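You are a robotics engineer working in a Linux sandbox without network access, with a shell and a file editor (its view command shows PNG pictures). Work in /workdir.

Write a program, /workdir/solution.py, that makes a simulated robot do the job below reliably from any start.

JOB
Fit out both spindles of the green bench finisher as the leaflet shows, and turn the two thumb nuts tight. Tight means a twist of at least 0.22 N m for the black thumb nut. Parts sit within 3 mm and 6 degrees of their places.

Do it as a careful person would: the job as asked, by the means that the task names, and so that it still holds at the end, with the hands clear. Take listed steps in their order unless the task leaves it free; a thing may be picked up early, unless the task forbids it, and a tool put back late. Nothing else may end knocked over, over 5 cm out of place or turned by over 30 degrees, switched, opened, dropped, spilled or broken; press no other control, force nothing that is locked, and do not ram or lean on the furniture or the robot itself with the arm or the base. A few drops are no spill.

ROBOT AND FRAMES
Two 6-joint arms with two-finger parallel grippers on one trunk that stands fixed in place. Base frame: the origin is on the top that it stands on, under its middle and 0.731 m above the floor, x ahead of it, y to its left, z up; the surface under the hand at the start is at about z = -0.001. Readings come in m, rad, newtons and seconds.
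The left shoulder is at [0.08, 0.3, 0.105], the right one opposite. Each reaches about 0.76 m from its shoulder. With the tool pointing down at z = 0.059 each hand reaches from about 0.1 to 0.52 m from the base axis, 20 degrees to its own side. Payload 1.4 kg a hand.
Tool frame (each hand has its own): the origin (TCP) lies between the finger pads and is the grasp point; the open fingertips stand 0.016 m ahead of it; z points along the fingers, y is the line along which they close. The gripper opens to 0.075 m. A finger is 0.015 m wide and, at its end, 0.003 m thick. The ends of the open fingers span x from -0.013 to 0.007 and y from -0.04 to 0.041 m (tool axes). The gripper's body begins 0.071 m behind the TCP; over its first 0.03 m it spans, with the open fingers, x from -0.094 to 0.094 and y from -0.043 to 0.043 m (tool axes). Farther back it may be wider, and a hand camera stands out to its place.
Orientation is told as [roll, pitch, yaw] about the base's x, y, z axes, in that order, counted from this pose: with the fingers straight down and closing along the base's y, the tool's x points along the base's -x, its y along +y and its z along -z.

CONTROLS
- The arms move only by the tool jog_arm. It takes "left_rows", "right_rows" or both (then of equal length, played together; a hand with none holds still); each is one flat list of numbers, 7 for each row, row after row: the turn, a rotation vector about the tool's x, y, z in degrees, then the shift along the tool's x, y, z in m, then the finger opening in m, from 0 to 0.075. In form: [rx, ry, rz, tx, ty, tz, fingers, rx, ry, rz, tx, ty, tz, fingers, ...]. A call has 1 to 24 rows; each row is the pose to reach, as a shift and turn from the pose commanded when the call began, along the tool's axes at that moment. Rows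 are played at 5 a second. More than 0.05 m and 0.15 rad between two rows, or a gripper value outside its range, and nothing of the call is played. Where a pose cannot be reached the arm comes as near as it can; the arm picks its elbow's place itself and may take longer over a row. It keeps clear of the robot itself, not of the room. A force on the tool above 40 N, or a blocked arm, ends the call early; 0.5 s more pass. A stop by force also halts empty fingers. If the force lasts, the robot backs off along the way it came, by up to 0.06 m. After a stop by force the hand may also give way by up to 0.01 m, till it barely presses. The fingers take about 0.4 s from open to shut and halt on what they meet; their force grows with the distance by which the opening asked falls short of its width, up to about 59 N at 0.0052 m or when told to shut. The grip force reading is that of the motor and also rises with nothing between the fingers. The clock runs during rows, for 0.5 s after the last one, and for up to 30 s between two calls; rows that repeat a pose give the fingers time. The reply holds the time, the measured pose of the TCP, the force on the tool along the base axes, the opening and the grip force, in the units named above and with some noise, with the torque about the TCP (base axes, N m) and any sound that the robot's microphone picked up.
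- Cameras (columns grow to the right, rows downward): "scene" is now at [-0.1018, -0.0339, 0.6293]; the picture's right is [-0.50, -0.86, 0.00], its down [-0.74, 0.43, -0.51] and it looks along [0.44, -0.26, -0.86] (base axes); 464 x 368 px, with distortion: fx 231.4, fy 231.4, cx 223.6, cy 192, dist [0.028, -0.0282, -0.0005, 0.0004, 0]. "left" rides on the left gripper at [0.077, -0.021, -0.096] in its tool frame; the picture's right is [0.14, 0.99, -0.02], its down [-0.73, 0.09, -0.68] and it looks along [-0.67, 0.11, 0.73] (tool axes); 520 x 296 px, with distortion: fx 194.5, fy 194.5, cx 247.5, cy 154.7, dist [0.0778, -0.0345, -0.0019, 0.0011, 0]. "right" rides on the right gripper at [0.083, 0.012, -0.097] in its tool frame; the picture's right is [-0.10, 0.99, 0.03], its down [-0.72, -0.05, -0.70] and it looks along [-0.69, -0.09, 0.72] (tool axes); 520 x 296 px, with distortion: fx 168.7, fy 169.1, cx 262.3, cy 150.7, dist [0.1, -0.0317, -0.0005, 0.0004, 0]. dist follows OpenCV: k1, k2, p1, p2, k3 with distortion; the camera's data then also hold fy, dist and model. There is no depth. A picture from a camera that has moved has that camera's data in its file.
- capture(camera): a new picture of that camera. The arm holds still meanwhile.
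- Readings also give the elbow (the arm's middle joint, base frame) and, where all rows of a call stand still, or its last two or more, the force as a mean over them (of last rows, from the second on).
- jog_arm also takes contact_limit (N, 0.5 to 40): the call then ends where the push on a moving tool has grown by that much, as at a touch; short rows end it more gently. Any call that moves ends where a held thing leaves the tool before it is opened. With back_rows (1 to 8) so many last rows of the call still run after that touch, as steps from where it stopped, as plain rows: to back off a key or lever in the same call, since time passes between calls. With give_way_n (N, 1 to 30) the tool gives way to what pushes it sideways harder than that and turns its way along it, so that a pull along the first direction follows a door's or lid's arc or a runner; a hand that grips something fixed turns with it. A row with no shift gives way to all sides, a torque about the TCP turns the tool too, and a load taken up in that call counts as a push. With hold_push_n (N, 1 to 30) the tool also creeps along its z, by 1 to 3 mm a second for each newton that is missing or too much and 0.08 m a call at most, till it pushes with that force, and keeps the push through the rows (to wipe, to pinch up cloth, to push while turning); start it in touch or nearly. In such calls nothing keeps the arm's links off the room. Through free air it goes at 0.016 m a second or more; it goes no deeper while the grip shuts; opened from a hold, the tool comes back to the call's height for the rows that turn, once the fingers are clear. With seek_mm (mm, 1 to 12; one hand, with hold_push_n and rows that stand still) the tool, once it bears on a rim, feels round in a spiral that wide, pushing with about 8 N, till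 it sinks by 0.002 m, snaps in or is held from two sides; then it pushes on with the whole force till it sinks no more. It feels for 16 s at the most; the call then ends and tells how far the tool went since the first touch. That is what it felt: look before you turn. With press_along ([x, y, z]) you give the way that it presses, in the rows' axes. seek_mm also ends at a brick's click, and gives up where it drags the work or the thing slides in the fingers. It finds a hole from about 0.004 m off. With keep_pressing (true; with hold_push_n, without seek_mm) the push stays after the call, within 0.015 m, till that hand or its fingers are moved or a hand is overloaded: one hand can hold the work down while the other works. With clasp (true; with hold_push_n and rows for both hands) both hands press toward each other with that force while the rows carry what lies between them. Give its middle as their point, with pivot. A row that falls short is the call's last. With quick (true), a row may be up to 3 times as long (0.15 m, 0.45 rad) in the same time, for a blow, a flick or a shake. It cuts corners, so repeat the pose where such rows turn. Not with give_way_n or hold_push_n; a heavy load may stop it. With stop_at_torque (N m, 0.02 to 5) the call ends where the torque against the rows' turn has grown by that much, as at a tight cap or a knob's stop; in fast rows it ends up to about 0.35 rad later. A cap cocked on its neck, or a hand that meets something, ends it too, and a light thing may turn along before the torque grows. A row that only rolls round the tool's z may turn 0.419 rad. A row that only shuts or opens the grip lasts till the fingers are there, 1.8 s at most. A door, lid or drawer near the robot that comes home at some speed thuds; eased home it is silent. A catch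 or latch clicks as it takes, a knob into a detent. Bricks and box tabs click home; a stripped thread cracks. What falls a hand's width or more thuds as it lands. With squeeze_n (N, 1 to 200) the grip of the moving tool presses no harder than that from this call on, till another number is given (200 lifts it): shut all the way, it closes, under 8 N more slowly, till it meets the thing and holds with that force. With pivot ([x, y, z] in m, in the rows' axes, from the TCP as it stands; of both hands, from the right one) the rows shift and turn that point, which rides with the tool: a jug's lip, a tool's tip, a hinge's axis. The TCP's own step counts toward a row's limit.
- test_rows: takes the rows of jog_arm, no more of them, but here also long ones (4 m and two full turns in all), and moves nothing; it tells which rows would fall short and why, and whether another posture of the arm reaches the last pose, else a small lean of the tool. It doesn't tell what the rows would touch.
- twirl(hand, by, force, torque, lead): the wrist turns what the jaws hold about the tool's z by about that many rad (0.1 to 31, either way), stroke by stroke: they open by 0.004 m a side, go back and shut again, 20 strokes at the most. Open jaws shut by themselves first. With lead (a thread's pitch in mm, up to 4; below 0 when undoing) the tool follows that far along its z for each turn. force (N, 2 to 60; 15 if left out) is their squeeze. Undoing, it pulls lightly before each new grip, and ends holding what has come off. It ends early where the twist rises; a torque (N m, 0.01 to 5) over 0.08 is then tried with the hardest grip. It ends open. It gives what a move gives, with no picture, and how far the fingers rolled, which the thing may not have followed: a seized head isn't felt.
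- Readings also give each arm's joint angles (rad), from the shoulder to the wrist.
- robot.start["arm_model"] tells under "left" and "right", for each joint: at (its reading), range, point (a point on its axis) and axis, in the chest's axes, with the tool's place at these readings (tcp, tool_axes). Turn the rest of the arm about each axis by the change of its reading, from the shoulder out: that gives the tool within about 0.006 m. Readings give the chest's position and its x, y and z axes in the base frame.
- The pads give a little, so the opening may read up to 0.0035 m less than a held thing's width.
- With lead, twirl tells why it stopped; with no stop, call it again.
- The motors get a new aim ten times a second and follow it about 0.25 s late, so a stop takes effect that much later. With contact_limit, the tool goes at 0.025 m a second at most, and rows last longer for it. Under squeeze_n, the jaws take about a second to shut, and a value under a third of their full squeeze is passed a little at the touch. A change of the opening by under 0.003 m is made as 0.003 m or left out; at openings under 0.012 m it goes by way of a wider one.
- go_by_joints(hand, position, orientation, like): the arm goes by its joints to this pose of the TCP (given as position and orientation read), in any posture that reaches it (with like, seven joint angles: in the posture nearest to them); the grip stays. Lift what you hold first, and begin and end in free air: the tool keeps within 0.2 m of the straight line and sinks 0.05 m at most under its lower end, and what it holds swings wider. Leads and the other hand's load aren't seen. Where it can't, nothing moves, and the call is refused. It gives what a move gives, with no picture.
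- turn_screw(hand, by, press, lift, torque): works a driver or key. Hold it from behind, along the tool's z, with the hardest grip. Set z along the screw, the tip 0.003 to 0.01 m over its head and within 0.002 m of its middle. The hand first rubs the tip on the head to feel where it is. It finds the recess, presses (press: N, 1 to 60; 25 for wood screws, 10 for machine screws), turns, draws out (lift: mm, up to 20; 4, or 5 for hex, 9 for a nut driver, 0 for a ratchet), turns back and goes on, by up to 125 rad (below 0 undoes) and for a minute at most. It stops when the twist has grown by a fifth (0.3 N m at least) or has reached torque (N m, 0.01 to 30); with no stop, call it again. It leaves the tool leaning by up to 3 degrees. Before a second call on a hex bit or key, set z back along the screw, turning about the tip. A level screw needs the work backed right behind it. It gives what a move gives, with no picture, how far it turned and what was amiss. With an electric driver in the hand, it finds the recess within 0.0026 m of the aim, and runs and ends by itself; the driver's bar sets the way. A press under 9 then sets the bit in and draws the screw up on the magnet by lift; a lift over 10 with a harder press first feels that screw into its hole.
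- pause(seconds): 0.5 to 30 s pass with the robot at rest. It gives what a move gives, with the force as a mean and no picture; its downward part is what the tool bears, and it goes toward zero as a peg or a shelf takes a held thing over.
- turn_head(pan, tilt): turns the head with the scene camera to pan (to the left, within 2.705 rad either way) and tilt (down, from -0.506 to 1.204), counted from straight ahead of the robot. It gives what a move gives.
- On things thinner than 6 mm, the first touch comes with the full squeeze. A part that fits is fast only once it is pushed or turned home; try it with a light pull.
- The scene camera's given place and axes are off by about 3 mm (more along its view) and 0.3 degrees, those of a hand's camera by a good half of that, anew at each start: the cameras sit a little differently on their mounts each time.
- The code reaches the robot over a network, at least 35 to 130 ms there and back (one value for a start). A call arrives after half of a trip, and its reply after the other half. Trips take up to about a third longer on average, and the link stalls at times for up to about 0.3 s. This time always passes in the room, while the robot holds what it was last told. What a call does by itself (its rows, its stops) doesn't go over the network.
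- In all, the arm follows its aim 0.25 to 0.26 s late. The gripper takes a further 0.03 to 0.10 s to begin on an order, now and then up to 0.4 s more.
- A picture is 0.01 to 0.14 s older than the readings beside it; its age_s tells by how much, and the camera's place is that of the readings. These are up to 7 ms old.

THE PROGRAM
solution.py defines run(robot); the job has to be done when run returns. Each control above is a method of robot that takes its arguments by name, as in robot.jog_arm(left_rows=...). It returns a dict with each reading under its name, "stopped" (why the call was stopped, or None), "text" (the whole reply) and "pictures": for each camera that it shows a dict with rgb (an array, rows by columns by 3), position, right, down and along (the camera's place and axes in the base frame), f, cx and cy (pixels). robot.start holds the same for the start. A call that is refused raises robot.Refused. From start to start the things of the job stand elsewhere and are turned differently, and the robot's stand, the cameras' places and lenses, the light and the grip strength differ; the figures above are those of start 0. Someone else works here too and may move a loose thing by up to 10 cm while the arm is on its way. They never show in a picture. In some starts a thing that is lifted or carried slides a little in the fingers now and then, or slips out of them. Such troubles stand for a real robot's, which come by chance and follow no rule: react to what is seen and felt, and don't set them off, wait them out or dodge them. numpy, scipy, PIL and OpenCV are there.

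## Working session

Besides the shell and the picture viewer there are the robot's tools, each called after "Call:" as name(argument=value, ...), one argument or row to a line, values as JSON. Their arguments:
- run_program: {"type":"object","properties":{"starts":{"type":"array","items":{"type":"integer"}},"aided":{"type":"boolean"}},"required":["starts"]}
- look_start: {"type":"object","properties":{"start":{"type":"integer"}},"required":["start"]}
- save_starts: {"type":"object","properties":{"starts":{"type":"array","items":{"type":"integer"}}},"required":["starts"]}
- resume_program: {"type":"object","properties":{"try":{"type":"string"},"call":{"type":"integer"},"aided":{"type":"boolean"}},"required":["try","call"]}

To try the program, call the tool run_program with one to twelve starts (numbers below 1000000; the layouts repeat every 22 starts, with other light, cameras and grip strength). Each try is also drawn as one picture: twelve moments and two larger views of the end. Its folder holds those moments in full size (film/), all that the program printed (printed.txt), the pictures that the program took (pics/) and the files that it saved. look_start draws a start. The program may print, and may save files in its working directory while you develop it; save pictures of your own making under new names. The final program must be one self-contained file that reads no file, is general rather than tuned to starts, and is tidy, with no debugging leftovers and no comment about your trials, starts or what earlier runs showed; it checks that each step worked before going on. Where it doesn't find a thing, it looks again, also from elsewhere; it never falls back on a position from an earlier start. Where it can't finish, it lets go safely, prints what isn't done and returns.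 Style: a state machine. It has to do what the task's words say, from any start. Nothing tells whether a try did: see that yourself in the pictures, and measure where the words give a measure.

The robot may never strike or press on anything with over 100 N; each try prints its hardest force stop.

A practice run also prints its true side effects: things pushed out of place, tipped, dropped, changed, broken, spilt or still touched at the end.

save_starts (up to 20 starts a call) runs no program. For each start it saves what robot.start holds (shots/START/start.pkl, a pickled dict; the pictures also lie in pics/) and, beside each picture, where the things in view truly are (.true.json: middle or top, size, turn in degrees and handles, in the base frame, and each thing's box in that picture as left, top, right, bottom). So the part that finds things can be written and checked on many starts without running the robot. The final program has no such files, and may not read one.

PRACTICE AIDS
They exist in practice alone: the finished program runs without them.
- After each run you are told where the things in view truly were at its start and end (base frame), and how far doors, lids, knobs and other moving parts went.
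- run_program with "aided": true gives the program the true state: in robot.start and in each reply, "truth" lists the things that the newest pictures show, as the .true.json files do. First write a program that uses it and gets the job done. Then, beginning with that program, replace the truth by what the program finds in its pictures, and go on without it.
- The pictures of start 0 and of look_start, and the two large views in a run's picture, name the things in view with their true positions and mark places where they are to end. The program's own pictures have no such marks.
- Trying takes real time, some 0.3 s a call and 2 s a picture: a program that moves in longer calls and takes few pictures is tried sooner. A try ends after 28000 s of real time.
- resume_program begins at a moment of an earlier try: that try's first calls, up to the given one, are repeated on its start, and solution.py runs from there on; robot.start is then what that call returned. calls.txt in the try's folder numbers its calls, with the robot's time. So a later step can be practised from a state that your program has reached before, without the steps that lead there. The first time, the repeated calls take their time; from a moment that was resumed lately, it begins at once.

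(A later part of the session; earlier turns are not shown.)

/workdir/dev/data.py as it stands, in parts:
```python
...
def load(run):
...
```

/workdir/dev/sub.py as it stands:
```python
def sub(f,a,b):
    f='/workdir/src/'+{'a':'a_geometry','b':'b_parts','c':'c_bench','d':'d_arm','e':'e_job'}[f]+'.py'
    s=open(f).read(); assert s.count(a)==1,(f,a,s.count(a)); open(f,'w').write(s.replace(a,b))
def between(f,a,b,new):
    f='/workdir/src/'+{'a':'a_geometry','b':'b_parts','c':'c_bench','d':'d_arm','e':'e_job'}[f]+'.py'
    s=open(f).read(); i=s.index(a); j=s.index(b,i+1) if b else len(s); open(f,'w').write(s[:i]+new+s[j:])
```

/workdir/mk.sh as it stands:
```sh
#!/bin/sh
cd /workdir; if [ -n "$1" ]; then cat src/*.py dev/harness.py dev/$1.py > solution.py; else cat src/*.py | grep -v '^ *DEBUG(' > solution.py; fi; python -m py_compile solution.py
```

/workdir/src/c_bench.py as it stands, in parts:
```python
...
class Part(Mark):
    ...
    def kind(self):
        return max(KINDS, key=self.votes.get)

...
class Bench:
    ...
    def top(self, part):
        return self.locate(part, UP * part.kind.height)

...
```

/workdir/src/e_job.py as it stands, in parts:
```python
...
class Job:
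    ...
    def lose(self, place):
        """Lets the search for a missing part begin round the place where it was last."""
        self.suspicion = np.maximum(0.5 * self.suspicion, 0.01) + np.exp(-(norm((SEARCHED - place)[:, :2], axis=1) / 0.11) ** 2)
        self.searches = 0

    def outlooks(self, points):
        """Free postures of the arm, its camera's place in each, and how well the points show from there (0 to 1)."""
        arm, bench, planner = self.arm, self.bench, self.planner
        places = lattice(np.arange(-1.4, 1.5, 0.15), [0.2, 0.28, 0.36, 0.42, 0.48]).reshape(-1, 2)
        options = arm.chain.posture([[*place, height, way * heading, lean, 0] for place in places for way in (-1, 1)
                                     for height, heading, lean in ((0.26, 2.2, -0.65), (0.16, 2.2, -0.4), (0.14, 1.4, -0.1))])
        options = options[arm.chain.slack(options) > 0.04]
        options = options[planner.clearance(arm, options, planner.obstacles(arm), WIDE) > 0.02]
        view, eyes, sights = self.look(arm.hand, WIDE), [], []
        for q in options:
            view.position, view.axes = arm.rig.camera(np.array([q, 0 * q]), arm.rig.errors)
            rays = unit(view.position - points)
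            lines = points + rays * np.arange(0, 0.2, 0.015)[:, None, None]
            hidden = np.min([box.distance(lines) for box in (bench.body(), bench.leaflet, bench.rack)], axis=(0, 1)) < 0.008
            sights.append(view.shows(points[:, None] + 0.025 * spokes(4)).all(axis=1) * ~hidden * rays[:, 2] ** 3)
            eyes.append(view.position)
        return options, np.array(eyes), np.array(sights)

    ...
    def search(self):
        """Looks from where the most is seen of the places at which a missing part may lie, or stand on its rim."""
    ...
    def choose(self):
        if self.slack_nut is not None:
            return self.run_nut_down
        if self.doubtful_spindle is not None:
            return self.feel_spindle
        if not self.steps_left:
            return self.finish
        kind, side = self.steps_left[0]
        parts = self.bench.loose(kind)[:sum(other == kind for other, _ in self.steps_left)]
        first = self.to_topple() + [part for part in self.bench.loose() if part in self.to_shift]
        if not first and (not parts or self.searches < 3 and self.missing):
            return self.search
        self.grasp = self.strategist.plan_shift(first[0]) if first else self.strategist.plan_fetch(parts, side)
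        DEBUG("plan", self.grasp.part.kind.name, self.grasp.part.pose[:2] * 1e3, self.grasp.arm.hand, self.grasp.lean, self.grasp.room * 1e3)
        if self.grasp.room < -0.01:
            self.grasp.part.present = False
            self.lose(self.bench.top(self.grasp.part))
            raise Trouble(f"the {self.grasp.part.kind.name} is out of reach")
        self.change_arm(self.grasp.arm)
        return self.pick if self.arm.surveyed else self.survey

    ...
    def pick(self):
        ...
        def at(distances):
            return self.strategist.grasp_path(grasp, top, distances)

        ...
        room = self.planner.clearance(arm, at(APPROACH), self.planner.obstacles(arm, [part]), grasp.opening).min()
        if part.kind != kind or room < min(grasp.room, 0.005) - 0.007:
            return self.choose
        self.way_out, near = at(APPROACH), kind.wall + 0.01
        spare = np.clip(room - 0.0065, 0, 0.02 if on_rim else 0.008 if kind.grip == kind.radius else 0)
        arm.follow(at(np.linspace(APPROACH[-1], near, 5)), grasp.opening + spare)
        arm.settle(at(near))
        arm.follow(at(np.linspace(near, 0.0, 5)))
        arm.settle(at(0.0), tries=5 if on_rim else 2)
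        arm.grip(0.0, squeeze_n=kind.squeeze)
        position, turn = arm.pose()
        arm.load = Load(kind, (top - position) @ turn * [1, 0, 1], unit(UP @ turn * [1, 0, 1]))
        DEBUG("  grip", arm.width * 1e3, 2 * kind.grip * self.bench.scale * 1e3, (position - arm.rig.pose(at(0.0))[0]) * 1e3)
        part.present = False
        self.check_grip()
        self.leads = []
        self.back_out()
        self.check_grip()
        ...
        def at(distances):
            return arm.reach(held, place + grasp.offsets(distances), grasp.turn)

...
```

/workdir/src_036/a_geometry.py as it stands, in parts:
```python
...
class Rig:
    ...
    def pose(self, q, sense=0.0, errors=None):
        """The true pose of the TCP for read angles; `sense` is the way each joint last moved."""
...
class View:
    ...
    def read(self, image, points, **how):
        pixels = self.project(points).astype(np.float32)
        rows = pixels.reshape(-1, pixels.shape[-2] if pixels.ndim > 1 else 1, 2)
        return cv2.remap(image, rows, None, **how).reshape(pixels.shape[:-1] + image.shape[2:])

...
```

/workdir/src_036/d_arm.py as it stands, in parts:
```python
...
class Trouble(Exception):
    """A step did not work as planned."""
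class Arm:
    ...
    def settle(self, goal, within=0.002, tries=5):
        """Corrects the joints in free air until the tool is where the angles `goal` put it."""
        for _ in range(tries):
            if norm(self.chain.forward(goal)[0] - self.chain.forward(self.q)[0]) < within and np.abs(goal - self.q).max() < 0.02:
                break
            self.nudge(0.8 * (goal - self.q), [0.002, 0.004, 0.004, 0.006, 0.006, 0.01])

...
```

Call:
run_program(
  starts=[3019,3020,3021,3022,3023,3024],
  aided=true,
)

```text
start 3019: the program ran to its end; ended at 1740 s after 972 calls; force stops 0; side effects: none; picture: runs/040_start3019/film.png
truly, at the start (base frame, m): steel flange middle [0.204, -0.492, 0.004], turned -22.0 degrees; red sanding drum middle [0.076, -0.462, 0.015], turned 143.0 degrees; blue spacer middle [0.159, -0.614, 0.007], turned 35.0 degrees; yellow sanding drum middle [0.275, -0.207, 0.013], turned 172.0 degrees; blue spacer middle [0.158, -0.166, 0.007], turned -173.0 degrees; brass burnishing disc middle [0.162, -0.302, 0.007], turned 136.0 degrees; steel flange middle [0.439, -0.254, 0.004], turned 28.0 degrees; steel flange middle [0.384, -0.136, 0.004], turned 112.0 degrees; white felt mop middle [0.452, -0.059, 0.009], turned 166.0 degrees; blue spacer middle [0.086, -0.138, 0.007], turned 4.0 degrees; brown round brush middle [0.286, -0.666, 0.018], turned 89.0 degrees; steel flange middle [0.419, -0.578, 0.004], turned 173.0 degrees; black thumb nut middle [0.434, -0.366, 0.008], turned -56.0 degrees; black thumb nut middle [0.257, -0.078, 0.008], turned 113.0 degrees; pink heel cup middle [0.448, 0.207, 0.026], turned -2.0 degrees; right black outsole middle [0.283, 0.231, 0.017], turned -5.0 degrees
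truly, at the end (base frame, m): red sanding drum middle [0.356, -0.312, 0.086], turned -30.0 degrees; blue spacer middle [0.356, -0.312, 0.154], turned 9.0 degrees; yellow sanding drum middle [0.356, -0.312, 0.132], turned 144.0 degrees; blue spacer middle [0.356, -0.312, 0.11], turned -133.0 degrees; brass burnishing disc middle [0.356, -0.312, 0.17], turned 30.0 degrees; steel flange middle [0.352, -0.46, 0.185], turned -2.0 degrees; black round brush middle [0.352, -0.461, 0.088], turned 13.0 degrees; white felt mop middle [0.351, -0.461, 0.117], turned 90.0 degrees; blue spacer middle [0.351, -0.462, 0.135], turned 46.0 degrees; brown round brush middle [0.352, -0.461, 0.161], turned 147.0 degrees; steel flange middle [0.356, -0.312, 0.184], turned -169.0 degrees; black thumb nut middle [0.351, -0.461, 0.199], turned 95.0 degrees; black thumb nut middle [0.356, -0.312, 0.198], turned 156.0 degrees; right black outsole middle [0.283, 0.231, 0.017], turned -5.0 degrees; pink heel cup middle [0.448, 0.207, 0.026], turned -2.0 degrees; left black outsole middle [0.306, 0.585, 0.017], turned -2.0 degrees
left; 0; None; !348 pick: right arm was stopped in row 6 (right hand): the held thing left t; stood 90; FLIPPED after 1; ck 616; !641 thread: thumb nut's knob is under its collar

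start 3020: the program ran to its end; ended at 2593 s after 1462 calls; force stops 0; side effects: none; picture: runs/040_start3020/film.png
truly, at the start (base frame, m): steel flange middle [0.481, -0.026, 0.0], turned -97.0 degrees; red sanding drum middle [0.292, -0.13, 0.011], turned -115.0 degrees; blue spacer middle [0.514, 0.081, 0.003], turned -174.0 degrees; yellow sanding drum middle [0.363, -0.079, 0.009], turned 176.0 degrees; blue spacer middle [0.121, -0.012, 0.003], turned 8.0 degrees; brass burnishing disc middle [0.146, -0.316, 0.003], turned -19.0 degrees; steel flange middle [0.469, -0.112, 0.0], turned -50.0 degrees; steel flange middle [0.41, -0.04, 0.0], turned -102.0 degrees; black round brush middle [0.242, -0.224, 0.013], turned 61.0 degrees; white felt mop middle [0.127, -0.158, 0.005], turned 64.0 degrees; blue spacer middle [0.447, -0.45, 0.003], turned 131.0 degrees; brown round brush middle [0.087, -0.439, 0.013], turned -86.0 degrees; steel flange middle [0.47, -0.232, 0.0], turned 54.0 degrees; black thumb nut middle [0.329, 0.016, 0.004], turned -42.0 degrees; black thumb nut middle [0.174, -0.534, 0.004], turned -3.0 degrees; pink buckle strap middle [0.473, 0.265, 0.026], turned 0.0 degrees
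truly, at the end (base frame, m): steel flange middle [0.391, -0.174, 0.057], turned -84.0 degrees; red sanding drum middle [0.391, -0.174, 0.077], turned -136.0 degrees; blue spacer middle [0.391, -0.175, 0.141], turned 112.0 degrees; yellow sanding drum middle [0.391, -0.174, 0.121], turned -143.0 degrees; blue spacer middle [0.391, -0.174, 0.1], turned 127.0 degrees; brass burnishing disc middle [0.391, -0.174, 0.156], turned -18.0 degrees; steel flange middle [0.392, -0.175, 0.169], turned 119.0 degrees; steel flange middle [0.391, -0.314, 0.057], turned 19.0 degrees; black round brush middle [0.391, -0.314, 0.079], turned 33.0 degrees; white felt mop middle [0.391, -0.314, 0.106], turned -89.0 degrees; brown round brush middle [0.391, -0.314, 0.148], turned 172.0 degrees; steel flange middle [0.391, -0.315, 0.17], turned 109.0 degrees; black thumb nut middle [0.391, -0.314, 0.183], turned -38.0 degrees; black thumb nut middle [0.392, -0.174, 0.183], turned 43.0 degrees; right black outsole middle [0.335, 0.369, 0.013], turned 18.0 degrees; right cork midsole middle [0.278, 0.259, 0.002], turned -5.0 degrees
left; 0; None; !492 set_down: right arm was stopped in row 8 (right hand): the held thing left t; stood 90; (644 the thumb nut is not in the fingers); (723 the thumb nut is not in the fingers); stood 90; stood 90; (906 the thumb nut is not in the fingers); (1035 the thumb nut is not in the fingers); FLIPPED after 3; ck 1087; !1097 thread: thumb nut's knob is under its collar

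start 3021: the program ran to its end; ended at 2066 s after 1284 calls; force stops 0; side effects: none; picture: runs/040_start3021/film.png
truly, at the start (base frame, m): steel flange middle [0.499, -0.017, -0.002], turned -78.0 degrees; red sanding drum middle [0.208, -0.323, 0.008], turned 136.0 degrees; blue spacer middle [0.332, 0.067, 0.0], turned -54.0 degrees; yellow sanding drum middle [0.439, 0.074, 0.006], turned -14.0 degrees; blue spacer middle [0.103, -0.1, 0.0], turned 2.0 degrees; brass burnishing disc middle [0.487, -0.164, 0.001], turned 152.0 degrees; steel flange middle [0.147, -0.534, -0.002], turned -130.0 degrees; steel flange middle [0.251, 0.077, -0.002], turned 52.0 degrees; black round brush middle [0.358, -0.032, 0.01], turned -127.0 degrees; white felt mop middle [0.307, -0.158, 0.003], turned 162.0 degrees; blue spacer middle [0.409, -0.424, 0.0], turned -43.0 degrees; brown round brush middle [0.288, -0.387, 0.01], turned 67.0 degrees; steel flange middle [0.461, -0.419, -0.002], turned 48.0 degrees; black thumb nut middle [0.272, -0.107, 0.002], turned -173.0 degrees; black thumb nut middle [0.462, -0.258, 0.002], turned -165.0 degrees; pink buckle strap middle [0.462, 0.272, 0.025], turned 1.0 degrees
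truly, at the end (base frame, m): steel flange middle [0.387, -0.173, 0.159], turned -83.0 degrees; red sanding drum middle [0.386, -0.173, 0.071], turned -146.0 degrees; yellow sanding drum middle [0.387, -0.173, 0.113], turned -153.0 degrees; blue spacer middle [0.387, -0.172, 0.093], turned 95.0 degrees; brass burnishing disc middle [0.386, -0.173, 0.147], turned -168.0 degrees; black round brush middle [0.388, -0.306, 0.073], turned -168.0 degrees; white felt mop middle [0.388, -0.306, 0.099], turned 146.0 degrees; blue spacer middle [0.386, -0.173, 0.133], turned -102.0 degrees; brown round brush middle [0.388, -0.306, 0.139], turned -176.0 degrees; steel flange middle [0.388, -0.306, 0.16], turned 58.0 degrees; black thumb nut middle [0.387, -0.173, 0.172], turned 145.0 degrees; black thumb nut middle [0.388, -0.306, 0.173], turned -127.0 degrees; right black outsole middle [0.288, 0.382, 0.011], turned 6.0 degrees; right cork midsole middle [0.302, 0.262, 0.0], turned 1.0 degrees; pink heel cup middle [0.456, 0.357, 0.02], turned 1.0 degrees; pink buckle strap middle [0.462, 0.272, 0.025], turned 1.0 degrees
left; 0; None; !77 pick: flange is not in the fingers; stood 71; stood 90; stood 90; stood 90; FLIPPED after 4; ck 850; !876 thread: thumb nut's knob is under its collar; !922 thread: thumb nut's knob is under its collar

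start 3022: the program ran to its end; ended at 2018 s after 1139 calls; force stops 0; side effects: none; picture: runs/040_start3022/film.png
truly, at the start (base frame, m): steel flange middle [0.302, 0.059, 0.004], turned -124.0 degrees; red sanding drum middle [0.164, -0.286, 0.014], turned 82.0 degrees; yellow sanding drum middle [0.338, 0.142, 0.012], turned -8.0 degrees; blue spacer middle [0.256, 0.051, 0.006], turned 125.0 degrees; brass burnishing disc middle [0.462, 0.035, 0.007], turned -27.0 degrees; steel flange middle [0.564, 0.15, 0.004], turned 141.0 degrees; steel flange middle [0.274, -0.141, 0.004], turned 152.0 degrees; black round brush middle [0.146, -0.123, 0.016], turned -167.0 degrees; white felt mop middle [0.123, 0.159, 0.009], turned -40.0 degrees; brown round brush middle [0.389, -0.348, 0.016], turned 59.0 degrees; steel flange middle [0.247, 0.153, 0.004], turned -70.0 degrees; black thumb nut middle [0.453, -0.072, 0.008], turned -71.0 degrees; black thumb nut middle [0.473, -0.436, 0.008], turned -167.0 degrees; pink flower strap middle [0.475, 0.289, 0.023], turned -2.0 degrees; pink buckle strap middle [0.478, 0.376, 0.029], turned -2.0 degrees; right cream footbed middle [0.326, 0.228, 0.004], turned -5.0 degrees
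truly, at the end (base frame, m): steel flange middle [0.379, -0.198, 0.058], turned -167.0 degrees; red sanding drum middle [0.383, -0.063, 0.078], turned -84.0 degrees; blue spacer middle [0.383, -0.064, 0.14], turned -91.0 degrees; yellow sanding drum middle [0.383, -0.063, 0.12], turned -147.0 degrees; blue spacer middle [0.383, -0.064, 0.1], turned 97.0 degrees; brass burnishing disc middle [0.383, -0.064, 0.154], turned -20.0 degrees; steel flange middle [0.378, -0.198, 0.167], turned 121.0 degrees; steel flange middle [0.383, -0.063, 0.058], turned -152.0 degrees; black round brush middle [0.379, -0.199, 0.08], turned 144.0 degrees; white felt mop middle [0.379, -0.198, 0.106], turned 130.0 degrees; blue spacer middle [0.379, -0.198, 0.122], turned 71.0 degrees; brown round brush middle [0.379, -0.199, 0.146], turned 179.0 degrees; steel flange middle [0.383, -0.063, 0.166], turned 144.0 degrees; black thumb nut middle [0.383, -0.064, 0.18], turned -75.0 degrees; black thumb nut middle [0.379, -0.198, 0.18], turned 99.0 degrees; right cork midsole middle [0.318, 0.374, 0.005], turned -2.0 degrees
left; 0; None; stood 90; (549 the right arm was short of its aim); stood 90; FLIPPED after 2; ck 656; !680 thread: thumb nut's knob is under its collar; !720 thread: thumb nut's knob is under its collar; !759 thread: thumb nut's knob is under its collar

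start 3023: the program ran to its end; ended at 1713 s after 981 calls; force stops 0; side effects: none; picture: runs/040_start3023/film.png
truly, at the start (base frame, m): steel flange middle [0.189, -0.186, 0.003], turned -1.0 degrees; red sanding drum middle [0.243, -0.114, 0.013], turned -77.0 degrees; blue spacer middle [0.493, -0.282, 0.005], turned -164.0 degrees; yellow sanding drum middle [0.164, -0.049, 0.011], turned -152.0 degrees; blue spacer middle [0.486, -0.478, 0.005], turned 72.0 degrees; brass burnishing disc middle [0.48, -0.13, 0.006], turned -95.0 degrees; steel flange middle [0.204, -0.456, 0.003], turned -111.0 degrees; steel flange middle [0.254, -0.18, 0.003], turned -151.0 degrees; black round brush middle [0.304, -0.536, 0.015], turned -70.0 degrees; white felt mop middle [0.613, -0.611, 0.008], turned 81.0 degrees; blue spacer middle [0.113, -0.458, 0.005], turned -124.0 degrees; brown round brush middle [0.278, -0.324, 0.015], turned -46.0 degrees; steel flange middle [0.562, -0.042, 0.003], turned -143.0 degrees; black thumb nut middle [0.424, -0.15, 0.007], turned -101.0 degrees; black thumb nut middle [0.461, -0.027, 0.007], turned 109.0 degrees; pink heel cup middle [0.472, 0.266, 0.024], turned 1.0 degrees
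truly, at the end (base frame, m): red sanding drum middle [0.403, -0.262, 0.076], turned -82.0 degrees; blue spacer middle [0.404, -0.262, 0.137], turned 167.0 degrees; yellow sanding drum middle [0.404, -0.262, 0.118], turned 18.0 degrees; blue spacer middle [0.405, -0.395, 0.12], turned 46.0 degrees; brass burnishing disc middle [0.403, -0.262, 0.152], turned -81.0 degrees; steel flange middle [0.404, -0.262, 0.164], turned 174.0 degrees; black round brush middle [0.405, -0.395, 0.078], turned -43.0 degrees; white felt mop middle [0.405, -0.395, 0.104], turned 65.0 degrees; blue spacer middle [0.403, -0.262, 0.098], turned -12.0 degrees; brown round brush middle [0.406, -0.395, 0.143], turned -41.0 degrees; steel flange middle [0.405, -0.395, 0.164], turned -75.0 degrees; black thumb nut middle [0.405, -0.395, 0.177], turned -162.0 degrees; black thumb nut middle [0.404, -0.262, 0.177], turned 43.0 degrees; right black outsole middle [0.275, 0.278, 0.017], turned -18.0 degrees; right cork midsole middle [0.318, 0.173, 0.005], turned 1.0 degrees; pink heel cup middle [0.472, 0.266, 0.024], turned 1.0 degrees
left; 0; None; stood 90; FLIPPED after 1; ck 622; !771 thread: thumb nut's knob is under its collar; !811 thread: thumb nut's knob is under its collar

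start 3024: the program ran to its end; ended at 2456 s after 1399 calls; force stops 0; side effects: none; picture: runs/040_start3024/film.png
truly, at the start (base frame, m): steel flange middle [0.504, -0.36, -0.001], turned 178.0 degrees; red sanding drum middle [0.451, 0.004, 0.01], turned 140.0 degrees; blue spacer middle [0.212, -0.513, 0.002], turned -62.0 degrees; yellow sanding drum middle [0.484, -0.471, 0.008], turned 152.0 degrees; blue spacer middle [0.068, -0.155, 0.002], turned 113.0 degrees; brass burnishing disc middle [0.147, -0.359, 0.002], turned -21.0 degrees; steel flange middle [0.294, -0.187, -0.001], turned 31.0 degrees; steel flange middle [0.255, -0.142, -0.001], turned -15.0 degrees; black round brush middle [0.295, -0.367, 0.012], turned 106.0 degrees; white felt mop middle [0.305, -0.26, 0.004], turned 73.0 degrees; blue spacer middle [0.247, 0.028, 0.002], turned -132.0 degrees; brown round brush middle [0.362, -0.491, 0.012], turned -52.0 degrees; black thumb nut middle [0.634, -0.549, 0.003], turned 108.0 degrees; black thumb nut middle [0.432, -0.11, 0.003], turned 45.0 degrees; pink heel cup middle [0.432, 0.323, 0.019], turned 5.0 degrees; pink buckle strap middle [0.444, 0.243, 0.024], turned 5.0 degrees
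truly, at the end (base frame, m): red sanding drum middle [0.402, -0.203, 0.076], turned 10.0 degrees; blue spacer middle [0.402, -0.203, 0.098], turned 0.0 degrees; yellow sanding drum middle [0.401, -0.203, 0.119], turned 178.0 degrees; blue spacer middle [0.401, -0.203, 0.14], turned -160.0 degrees; brass burnishing disc middle [0.401, -0.203, 0.155], turned 93.0 degrees; steel flange middle [0.401, -0.203, 0.168], turned 121.0 degrees; black round brush middle [0.414, -0.341, 0.078], turned 123.0 degrees; white felt mop middle [0.413, -0.342, 0.105], turned 60.0 degrees; blue spacer middle [0.413, -0.342, 0.122], turned 158.0 degrees; brown round brush middle [0.413, -0.341, 0.146], turned -26.0 degrees; steel flange middle [0.413, -0.341, 0.169], turned 125.0 degrees; black thumb nut middle [0.414, -0.342, 0.182], turned 12.0 degrees; black thumb nut middle [0.402, -0.203, 0.181], turned -159.0 degrees; right black outsole middle [0.283, 0.332, 0.013], turned 23.0 degrees; right cork midsole middle [0.31, 0.232, 0.0], turned -2.0 degrees; pink heel cup middle [0.432, 0.323, 0.019], turned 5.0 degrees
left; 0; None; !435 pick: right arm was short of its aim; stood 90; stood 90; stood 90; stood 90; stood 90; stood 90; ck 1055
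```

```bash
cd /workdir; cat > dev/st.py <<'E'
import glob,re,sys,pickle,numpy as np
from collections import Counter
C=Counter()
for d in sorted(sum([glob.glob(f'/workdir/runs/{n}_start*') for n in sys.argv[1:]],[])):
    n=0;feel=[];side=[];tight=[];T=[]
    for l in open(d+'/out.txt'):
        if '   try' in l: n+=1
        elif '   on ' in l or 'does not go' in l: C[n]+=1;n=0
        elif 'plan ' in l: n=0
        if '   feel' in l: feel.append(re.search(r'feel [a-z ]+(\S+)',l)[1])
        if 'sideways' in l: side.append(max(map(float,re.findall(r'\[([^\]]*)\]',l)[0].split())))
    L=pickle.load(open(d+'/log.pkl','rb'))
    for _,_,r,_ in L[::-1]:
        T=[x['tilt'] for x in r.get('truth',[]) if 'nut' in x['name']]
        if len(T)==2: break
    print(d[-4:],'feel',feel,'side',side,'tilt',T)
print(sorted(C.items()))
E
python dev/st.py 040; grep -B5 'TROUBLE 435' runs/040_start3024/out.txt | cut -c1-200; python - <<'E'
import pickle
for s,a in(('3024',435),('3022',549)):
    L=pickle.load(open(f'/workdir/runs/040_start{s}/log.pkl','rb'))
    for i in range(a-2,a+1):
        n,k,r,t=L[i];print(i,n,t,r['_fn'][-5:-1],r['text'][:330].replace('\n',' | '))
E
grep -B4 'thumb nut is not in the' runs/040_start3020/out.txt | cut -c1-120
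```

```text
3019 feel ['9.4', '12.0'] side [2.0, 1.1] tilt [0, 0]
3020 feel [] side [1.5, 2.1] tilt [0, 0]
3021 feel [] side [1.5, 1.3] tilt [0, 0]
3022 feel ['11.0'] side [1.6, 1.5] tilt [0, 0]
3023 feel [] side [1.5, 1.2] tilt [0, 0]
3024 feel [] side [1.3, 1.7] tilt [0, 0]
[(1, 73), (2, 13), (3, 1), (5, 2), (8, 1)]
  load 0.72 [-1.9 -0.   5.3] [-4.3 -4.   6.4]
   try [ 1.3 -1.2  0. ] [ 1.6 -1.5  0. ] [ 2.5 -1.  -9.1] 20.45 ([403, -203, 189], 3, -161.0)
   on 0.41 0.98 [ 1.7 -0.2 -0. ]
@ 425 plan brass disc [ 149.  -357.4] right -0.38 6.47
  spot 0.89 [0.2 0.2 0. ]
TROUBLE 435 Trouble in pick: the right arm was short of its aim
433 test_rows pick ['pick', 'follow', 'command', 'play'] right hand would fall short: row 3, 4, 5, 6 (row 3: the arm would meet the robot's body; short by 0.013 m and 0.0 rad; another posture of the arm reaches the last pose)
434 test_rows pick ['pick', 'follow', 'command', 'play'] every row is in reach
435 jog_arm pick ['drive', 'pick', 'follow', 'command'] clock: 685.0 | left_position: [0.2395, 0.3557, 0.2602] | left_orientation: [0.007, -0.51, 0.3] | left_ft_force: [2.6, -0.8, 4.6] | left_wrist_torque: [-0.13, 0.11, 0.06] | left_width: 0.0751 | left_grip_force: 0.0 | left_joint angles: [-0.293, -0.45, 0.0, 1.632, 1.45, 1.581, 0.005] | left_elbow: [-0.031, 0.272, 0.343] | right_position: [0.1406, -
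547 test_rows set_down ['set_down', 'follow', 'command', 'play'] right hand would fall short: row 4, 5, 6, 7, 8 (row 4: the arm would meet the robot's body; short by 0.007 m and 0.0 rad; another posture of the arm reaches the last pose)
548 test_rows set_down ['set_down', 'follow', 'command', 'play'] every row is in reach
549 jog_arm set_down ['step', 'set_down', 'follow', 'command'] clock: 935.2 | left_position: [0.2394, 0.355, 0.2601] | left_orientation: [-0.004, -0.508, 0.302] | left_ft_force: [0.9, -1.8, -4.2] | left_wrist_torque: [0.02, -0.09, -0.1] | left_width: 0.0492 | left_grip_force: 0.0 | left_joint angles: [-0.3, -0.449, 0.0, 1.63, 1.454, 1.569, 0.002] | left_elbow: [-0.0301, 0.2719, 0.343] | right_position: [0.23
  rim? thumb nut 0.22 [ 534.2 -511.4   11.5] 178.76
  rim? thumb nut 0.27 [281.8 -93.   11.6] 29.79
plan thumb nut [ 412.6 -378.6] right -0.4 -0.92
  grip 0.0 37.51 [-10.3  -1.7 -14. ]
Trouble in pick: the thumb nut is not in the fingers
--
  rim thumb nut 0.19 [ 450.2 -336.6   11.6] 0.0
  rim? thumb nut 0.27 [110.2 215.   11.7] 7.45
plan thumb nut [ 287.  -111.4] right -0.4 27.32
  grip 0.0 17.54 [ 4.8 -4.5  1.4]
Trouble in pick: the thumb nut is not in the fingers
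--
  rim? thumb nut 0.54 [ 354.6 -493.8   11.7] 111.73
  rim thumb nut 0.58 [ 353.8 -504.6   11.7] 37.24
plan thumb nut [ 353.8 -504.6] right 0.5 27.87
  grip 0.0 17.55 [ 4.1 -0.4 -1.1]
Trouble in pick: the thumb nut is not in the fingers
--
  rim? thumb nut 0.3 [ 321.8 -361.4   12. ] 148.97
  rim? thumb nut 0.26 [285.4 -47.   12. ] 89.38
plan thumb nut [ 266.6 -458.2] right 0.0 30.0
  grip 23.3 17.55 [-2.1  1.1  0.2]
Trouble in pick: the thumb nut is not in the fingers
```

```bash
cd /workdir; cat > dev/t67.py <<'E'
import pickle,numpy as np,sys
np.set_printoptions(precision=1,suppress=True,linewidth=200)
L=pickle.load(open(f'/workdir/runs/{sys.argv[1]}/log.pkl','rb'))
for i in range(int(sys.argv[2]),int(sys.argv[3])):
    n,k,r,t=L[i]
    if n=='jog_arm': print(i,t,r['_fn'][-4:-2],np.array(r['right_position'])*1e3,round(r['right_width']*1e3),r['right_ft_force'],'last row',np.array(k.get('right_rows',[0]*7)[-7:])*[1,1,1,1e3,1e3,1e3,1e3],r['stopped'], [x for x in r['text'].split('\n') if not x.startswith(('left_','right_','clock','chest','head'))])
    else: print(i,n,r['text'][:130] if n=='test_rows' else '')
E
python dev/t67.py 040_start3020 632 646 | cut -c1-260; python dev/t67.py 038_start3005 232 243 | cut -c1-260;  python dev/t67.py 040_start3024 432 438 | cut -c1-400
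```

```text
632 search ['search', 'look_from'] [287.3  52.5 258.5] 75 [-5.6, -4.3, -5.9] last row [ 0.  0.  0.  0.  0.  0. 75.] None ["right joints allow a turn about the tool's z of: [0.0, -0.698]"]
633 capture 
634 capture 
635 pick ['travel', 'follow'] [ 428.1 -405.   176.3] 51 [-1.9, 0.9, 0.3] last row [ -26.4  -30.1    5.2 -436.   -30.1 -217.2   50.5] None ["right joints allow a turn about the tool's z of: [1.047, -3.142]"]
636 pick ['travel', 'follow'] [ 408.9 -382.7   91.9] 51 [1.0, -1.0, 0.9] last row [ 19.7  11.8  12.6  12.8 -45.   72.9  50.5] None ["right joints allow a turn about the tool's z of: [0.873, -3.316]"]
637 pick ['pick', 'follow'] [ 412.1 -383.8   68.4] 51 [0.3, -1.3, 2.4] last row [-3.2  0.5 -2.9 -9.6 10.7 23.5 50.5] None ["right joints allow a turn about the tool's z of: [0.873, -3.142]"]
638 pick ['pick', 'follow'] [ 408.8 -383.3   52.7] 51 [1.3, -9.6, 17.4] last row [  0.    0.    1.9 -16.3  -0.9  40.7  50.5] None ["right joints allow a turn about the tool's z of: [0.873, -3.316]"]
639 pick ['settle', 'nudge'] [ 407.  -382.9   50. ] 51 [0.3, -12.4, 23.7] last row [ 2.5 -1.1  0.2 -7.5 -7.4 18.7 50.5] None ["right joints allow a turn about the tool's z of: [0.873, -3.316]"]
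640 pick ['settle', 'nudge'] [ 406.8 -383.1   49.8] 51 [2.5, -13.1, 26.3] last row [ 1.  -1.2  0.1 -4.  -3.2  2.5 50.5] None ["right joints allow a turn about the tool's z of: [0.873, -3.316]"]
641 pick ['settle', 'nudge'] [ 406.8 -383.2   49.8] 51 [2.7, -13.5, 26.8] last row [-0.   0.   0.  -0.  -0.1  0.  50.5] None ["right joints allow a turn about the tool's z of: [0.873, -3.316]"]
642 pick ['settle', 'nudge'] [ 406.8 -383.3   49.9] 51 [2.5, -12.2, 27.2] last row [-0.  -0.   0.  -0.  -0.  -0.  50.5] None ["right joints allow a turn about the tool's z of: [0.873, -3.316]"]
643 pick ['settle', 'nudge'] [ 406.8 -383.3   49.8] 51 [3.8, -11.9, 26.0] last row [-0.   0.   0.  -0.   0.  -0.  50.5] None ["right joints allow a turn about the tool's z of: [0.873, -3.316]"]
644 pick ['step', 'pick'] [ 401.4 -384.9    9.6] 0 [-0.9, -5.4, 10.8] last row [0. 0. 0. 0. 0. 0. 0.] None ["right joints allow a turn about the tool's z of: [0.873, -3.316]"]
645 recover ['step', 'recover'] [ 401.4 -384.9    9.6] 0 [-0.7, -5.4, 11.0] last row [0. 0. 0. 0. 0. 0. 0.] None ["right joints allow a turn about the tool's z of: [0.873, -3.316]"]
232 choose ['search', 'look_from'] [157.2  46.  260. ] 75 [1.4, 0.4, -0.8] last row [ 0.  0.  0.  0.  0.  0. 75.] None ["right joints allow a turn about the tool's z of: [0.0, -1.222]"]
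233 capture 
234 capture 
235 choose ['travel', 'follow'] [129.3  -7.3  95.8] 69 [-0.1, -1.5, 2.0] last row [  35.    -1.   -47.2 -127.9  -59.   126.7   67.3] None ["right joints allow a turn about the tool's z of: [1.222, -2.967]"]
236 capture 
237 choose ['pick', 'follow'] [130.   -5.6  63.7] 57 [0.6, -0.3, 1.9] last row [ -1.8  -1.8  -1.3 -25.3   6.1  27.5  57.3] None ["right joints allow a turn about the tool's z of: [1.222, -2.967]"]
238 choose ['pick', 'follow'] [126.7  -6.1  35.5] 57 [2.3, -0.9, 7.4] last row [ -1.5   1.5   1.9 -15.7   3.7  30.8  57.3] None ["right joints allow a turn about the tool's z of: [1.222, -2.967]"]
239 choose ['settle', 'nudge'] [127.   -5.8  34.5] 57 [0.5, -3.1, 9.3] last row [ 0.5 -1.8 -0.4 -8.8 -0.4  4.1 57.3] None ["right joints allow a turn about the tool's z of: [1.222, -2.967]"]
240 choose ['settle', 'nudge'] [127.5  -5.6  33.9] 57 [1.1, -2.1, 11.0] last row [ 0.2 -0.5 -0.2 -4.1  0.5  4.  57.3] None ["right joints allow a turn about the tool's z of: [1.222, -2.967]"]
241 choose ['extra', 'pick'] [129.5  -0.7  16.8] 0 [1.4, 1.2, 6.4] last row [0. 0. 0. 0. 0. 0. 0.] None ["right joints allow a turn about the tool's z of: [1.222, -2.967]"]
242 choose ['extra', 'recover'] [129.5  -0.7  16.8] 0 [1.7, 0.5, 6.1] last row [0. 0. 0. 0. 0. 0. 0.] None ["right joints allow a turn about the tool's z of: [1.222, -2.967]"]
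432 test_rows right hand would fall short: row 2, 3, 4, 5, 6 (row 2: the arm would meet the robot's body; short by 0.003 m and 0.0 rad; no clear
433 test_rows right hand would fall short: row 3, 4, 5, 6 (row 3: the arm would meet the robot's body; short by 0.013 m and 0.0 rad; another pos
434 test_rows every row is in reach
435 pick ['pick', 'follow'] [ 140.6 -360.3   75.9] 56 [-0.3, 0.0, 2.3] last row [ -0.6  -2.8  -0.1 -33.2   5.3  39.1  55.6] None ["right hand out of reach, approached as far as the arm can: row 2 (row 2: the arm would meet the robot's body; short by 0.003 m and 0.0 rad)", "right joints allow a turn about the tool's z of: [1.396, -2.094]"]
436 go_by_joints 
437 test_rows every row is in reach
```

```bash
cd /workdir; cat > dev/t68.py <<'E'
import pickle,numpy as np,glob
D=[]
for d in sorted(glob.glob('/workdir/runs/03[5-9]*')+glob.glob('/workdir/runs/040*')):
    L=pickle.load(open(d+'/log.pkl','rb'));z=None
    for i,(n,k,r,t) in enumerate(L):
        if n!='jog_arm': continue
        h='right' if 'right_rows' in k else 'left';f=r['_fn']
        if f[-4:-2]==['pick','follow']: z=r[h+'_position'][2],r[h+'_ft_force'][2]
        if f[-3:-1]==['pick','grip'] and z: D.append((round((z[0]-r[h+'_position'][2])*1e3,1),z[1],round(r[h+'_width']*1e3),d[-13:-10]+d[-4:],i))
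D.sort(reverse=True);print(len(D),D[:25])
E
python dev/t68.py
```

```text
343 [(43.1, 17.4, 0, '0403020', 644), (18.7, 7.4, 0, '0383005', 241), (16.7, 4.9, 20, '0353005', 498), (9.2, 2.4, 48, '0383007', 292), (6.7, -0.4, 38, '0373011', 378), (6.2, 0.3, 22, '0383007', 326), (5.9, 3.1, 18, '0353010', 94), (5.6, 2.6, 36, '0403020', 446), (5.5, 2.4, 36, '0403020', 46), (5.4, 2.4, 33, '0403023', 491), (5.3, 3.0, 34, '0403022', 452), (5.2, 1.7, 10, '0353004', 391), (4.8, 2.6, 35, '0353007', 322), (4.8, 2.5, 50, '0353004', 42), (4.4, 2.2, 0, '0383005', 75), (4.3, 3.5, 10, '0353004', 122), (4.1, 2.5, 36, '0403022', 265), (3.8, 3.4, 34, '0403022', 406), (3.8, 2.6, 43, '0403022', 160), (3.7, 1.3, 38, '0373011', 421), (3.6, 3.2, 49, '0393004', 189), (3.6, -0.9, 24, '0373011', 299), (3.3, 3.1, 35, '0403020', 486), (3.3, 2.1, 14, '0353002', 226), (3.2, 1.8, 34, '0403021', 434)]
```

```bash
cd /workdir; cat > /tmp/e6.py <<'E'
exec(open('/workdir/dev/sub.py').read())
sub('e','''        arm.settle(at(0.0), tries=5 if on_rim else 2)
''','''        if arm.pose()[0][2] > arm.rig.pose(at(0.0))[0][2] + 0.008:
            raise self.write_off(part, "is not free for the fingers")
        arm.settle(at(0.0), tries=5 if on_rim else 2)
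''')
sub('e','''            part.present = False
            self.lose(top)
            raise Trouble(f"the {part.kind.name} does not lie where it seemed to")''','''            raise self.write_off(part, "does not lie where it seemed to")''')
sub('e','''            self.grasp.part.present = False
            self.lose(self.bench.top(self.grasp.part))
            raise Trouble(f"the {self.grasp.part.kind.name} is out of reach")''','''            raise self.write_off(self.grasp.part, "is out of reach")''')
sub('e','''    def outlooks(self, points):''','''    def write_off(self, part, reason):
        """Has a part looked for anew; returns the trouble to raise."""
        part.present = False
        self.lose(self.bench.top(part))
        return Trouble(f"the {part.kind.name} {reason}")

    def outlooks(self, points):''')
E
python /tmp/e6.py; ./mk.sh full; rm -f runs/03[1-5]*/log.pkl
```

```text
(no output)
```

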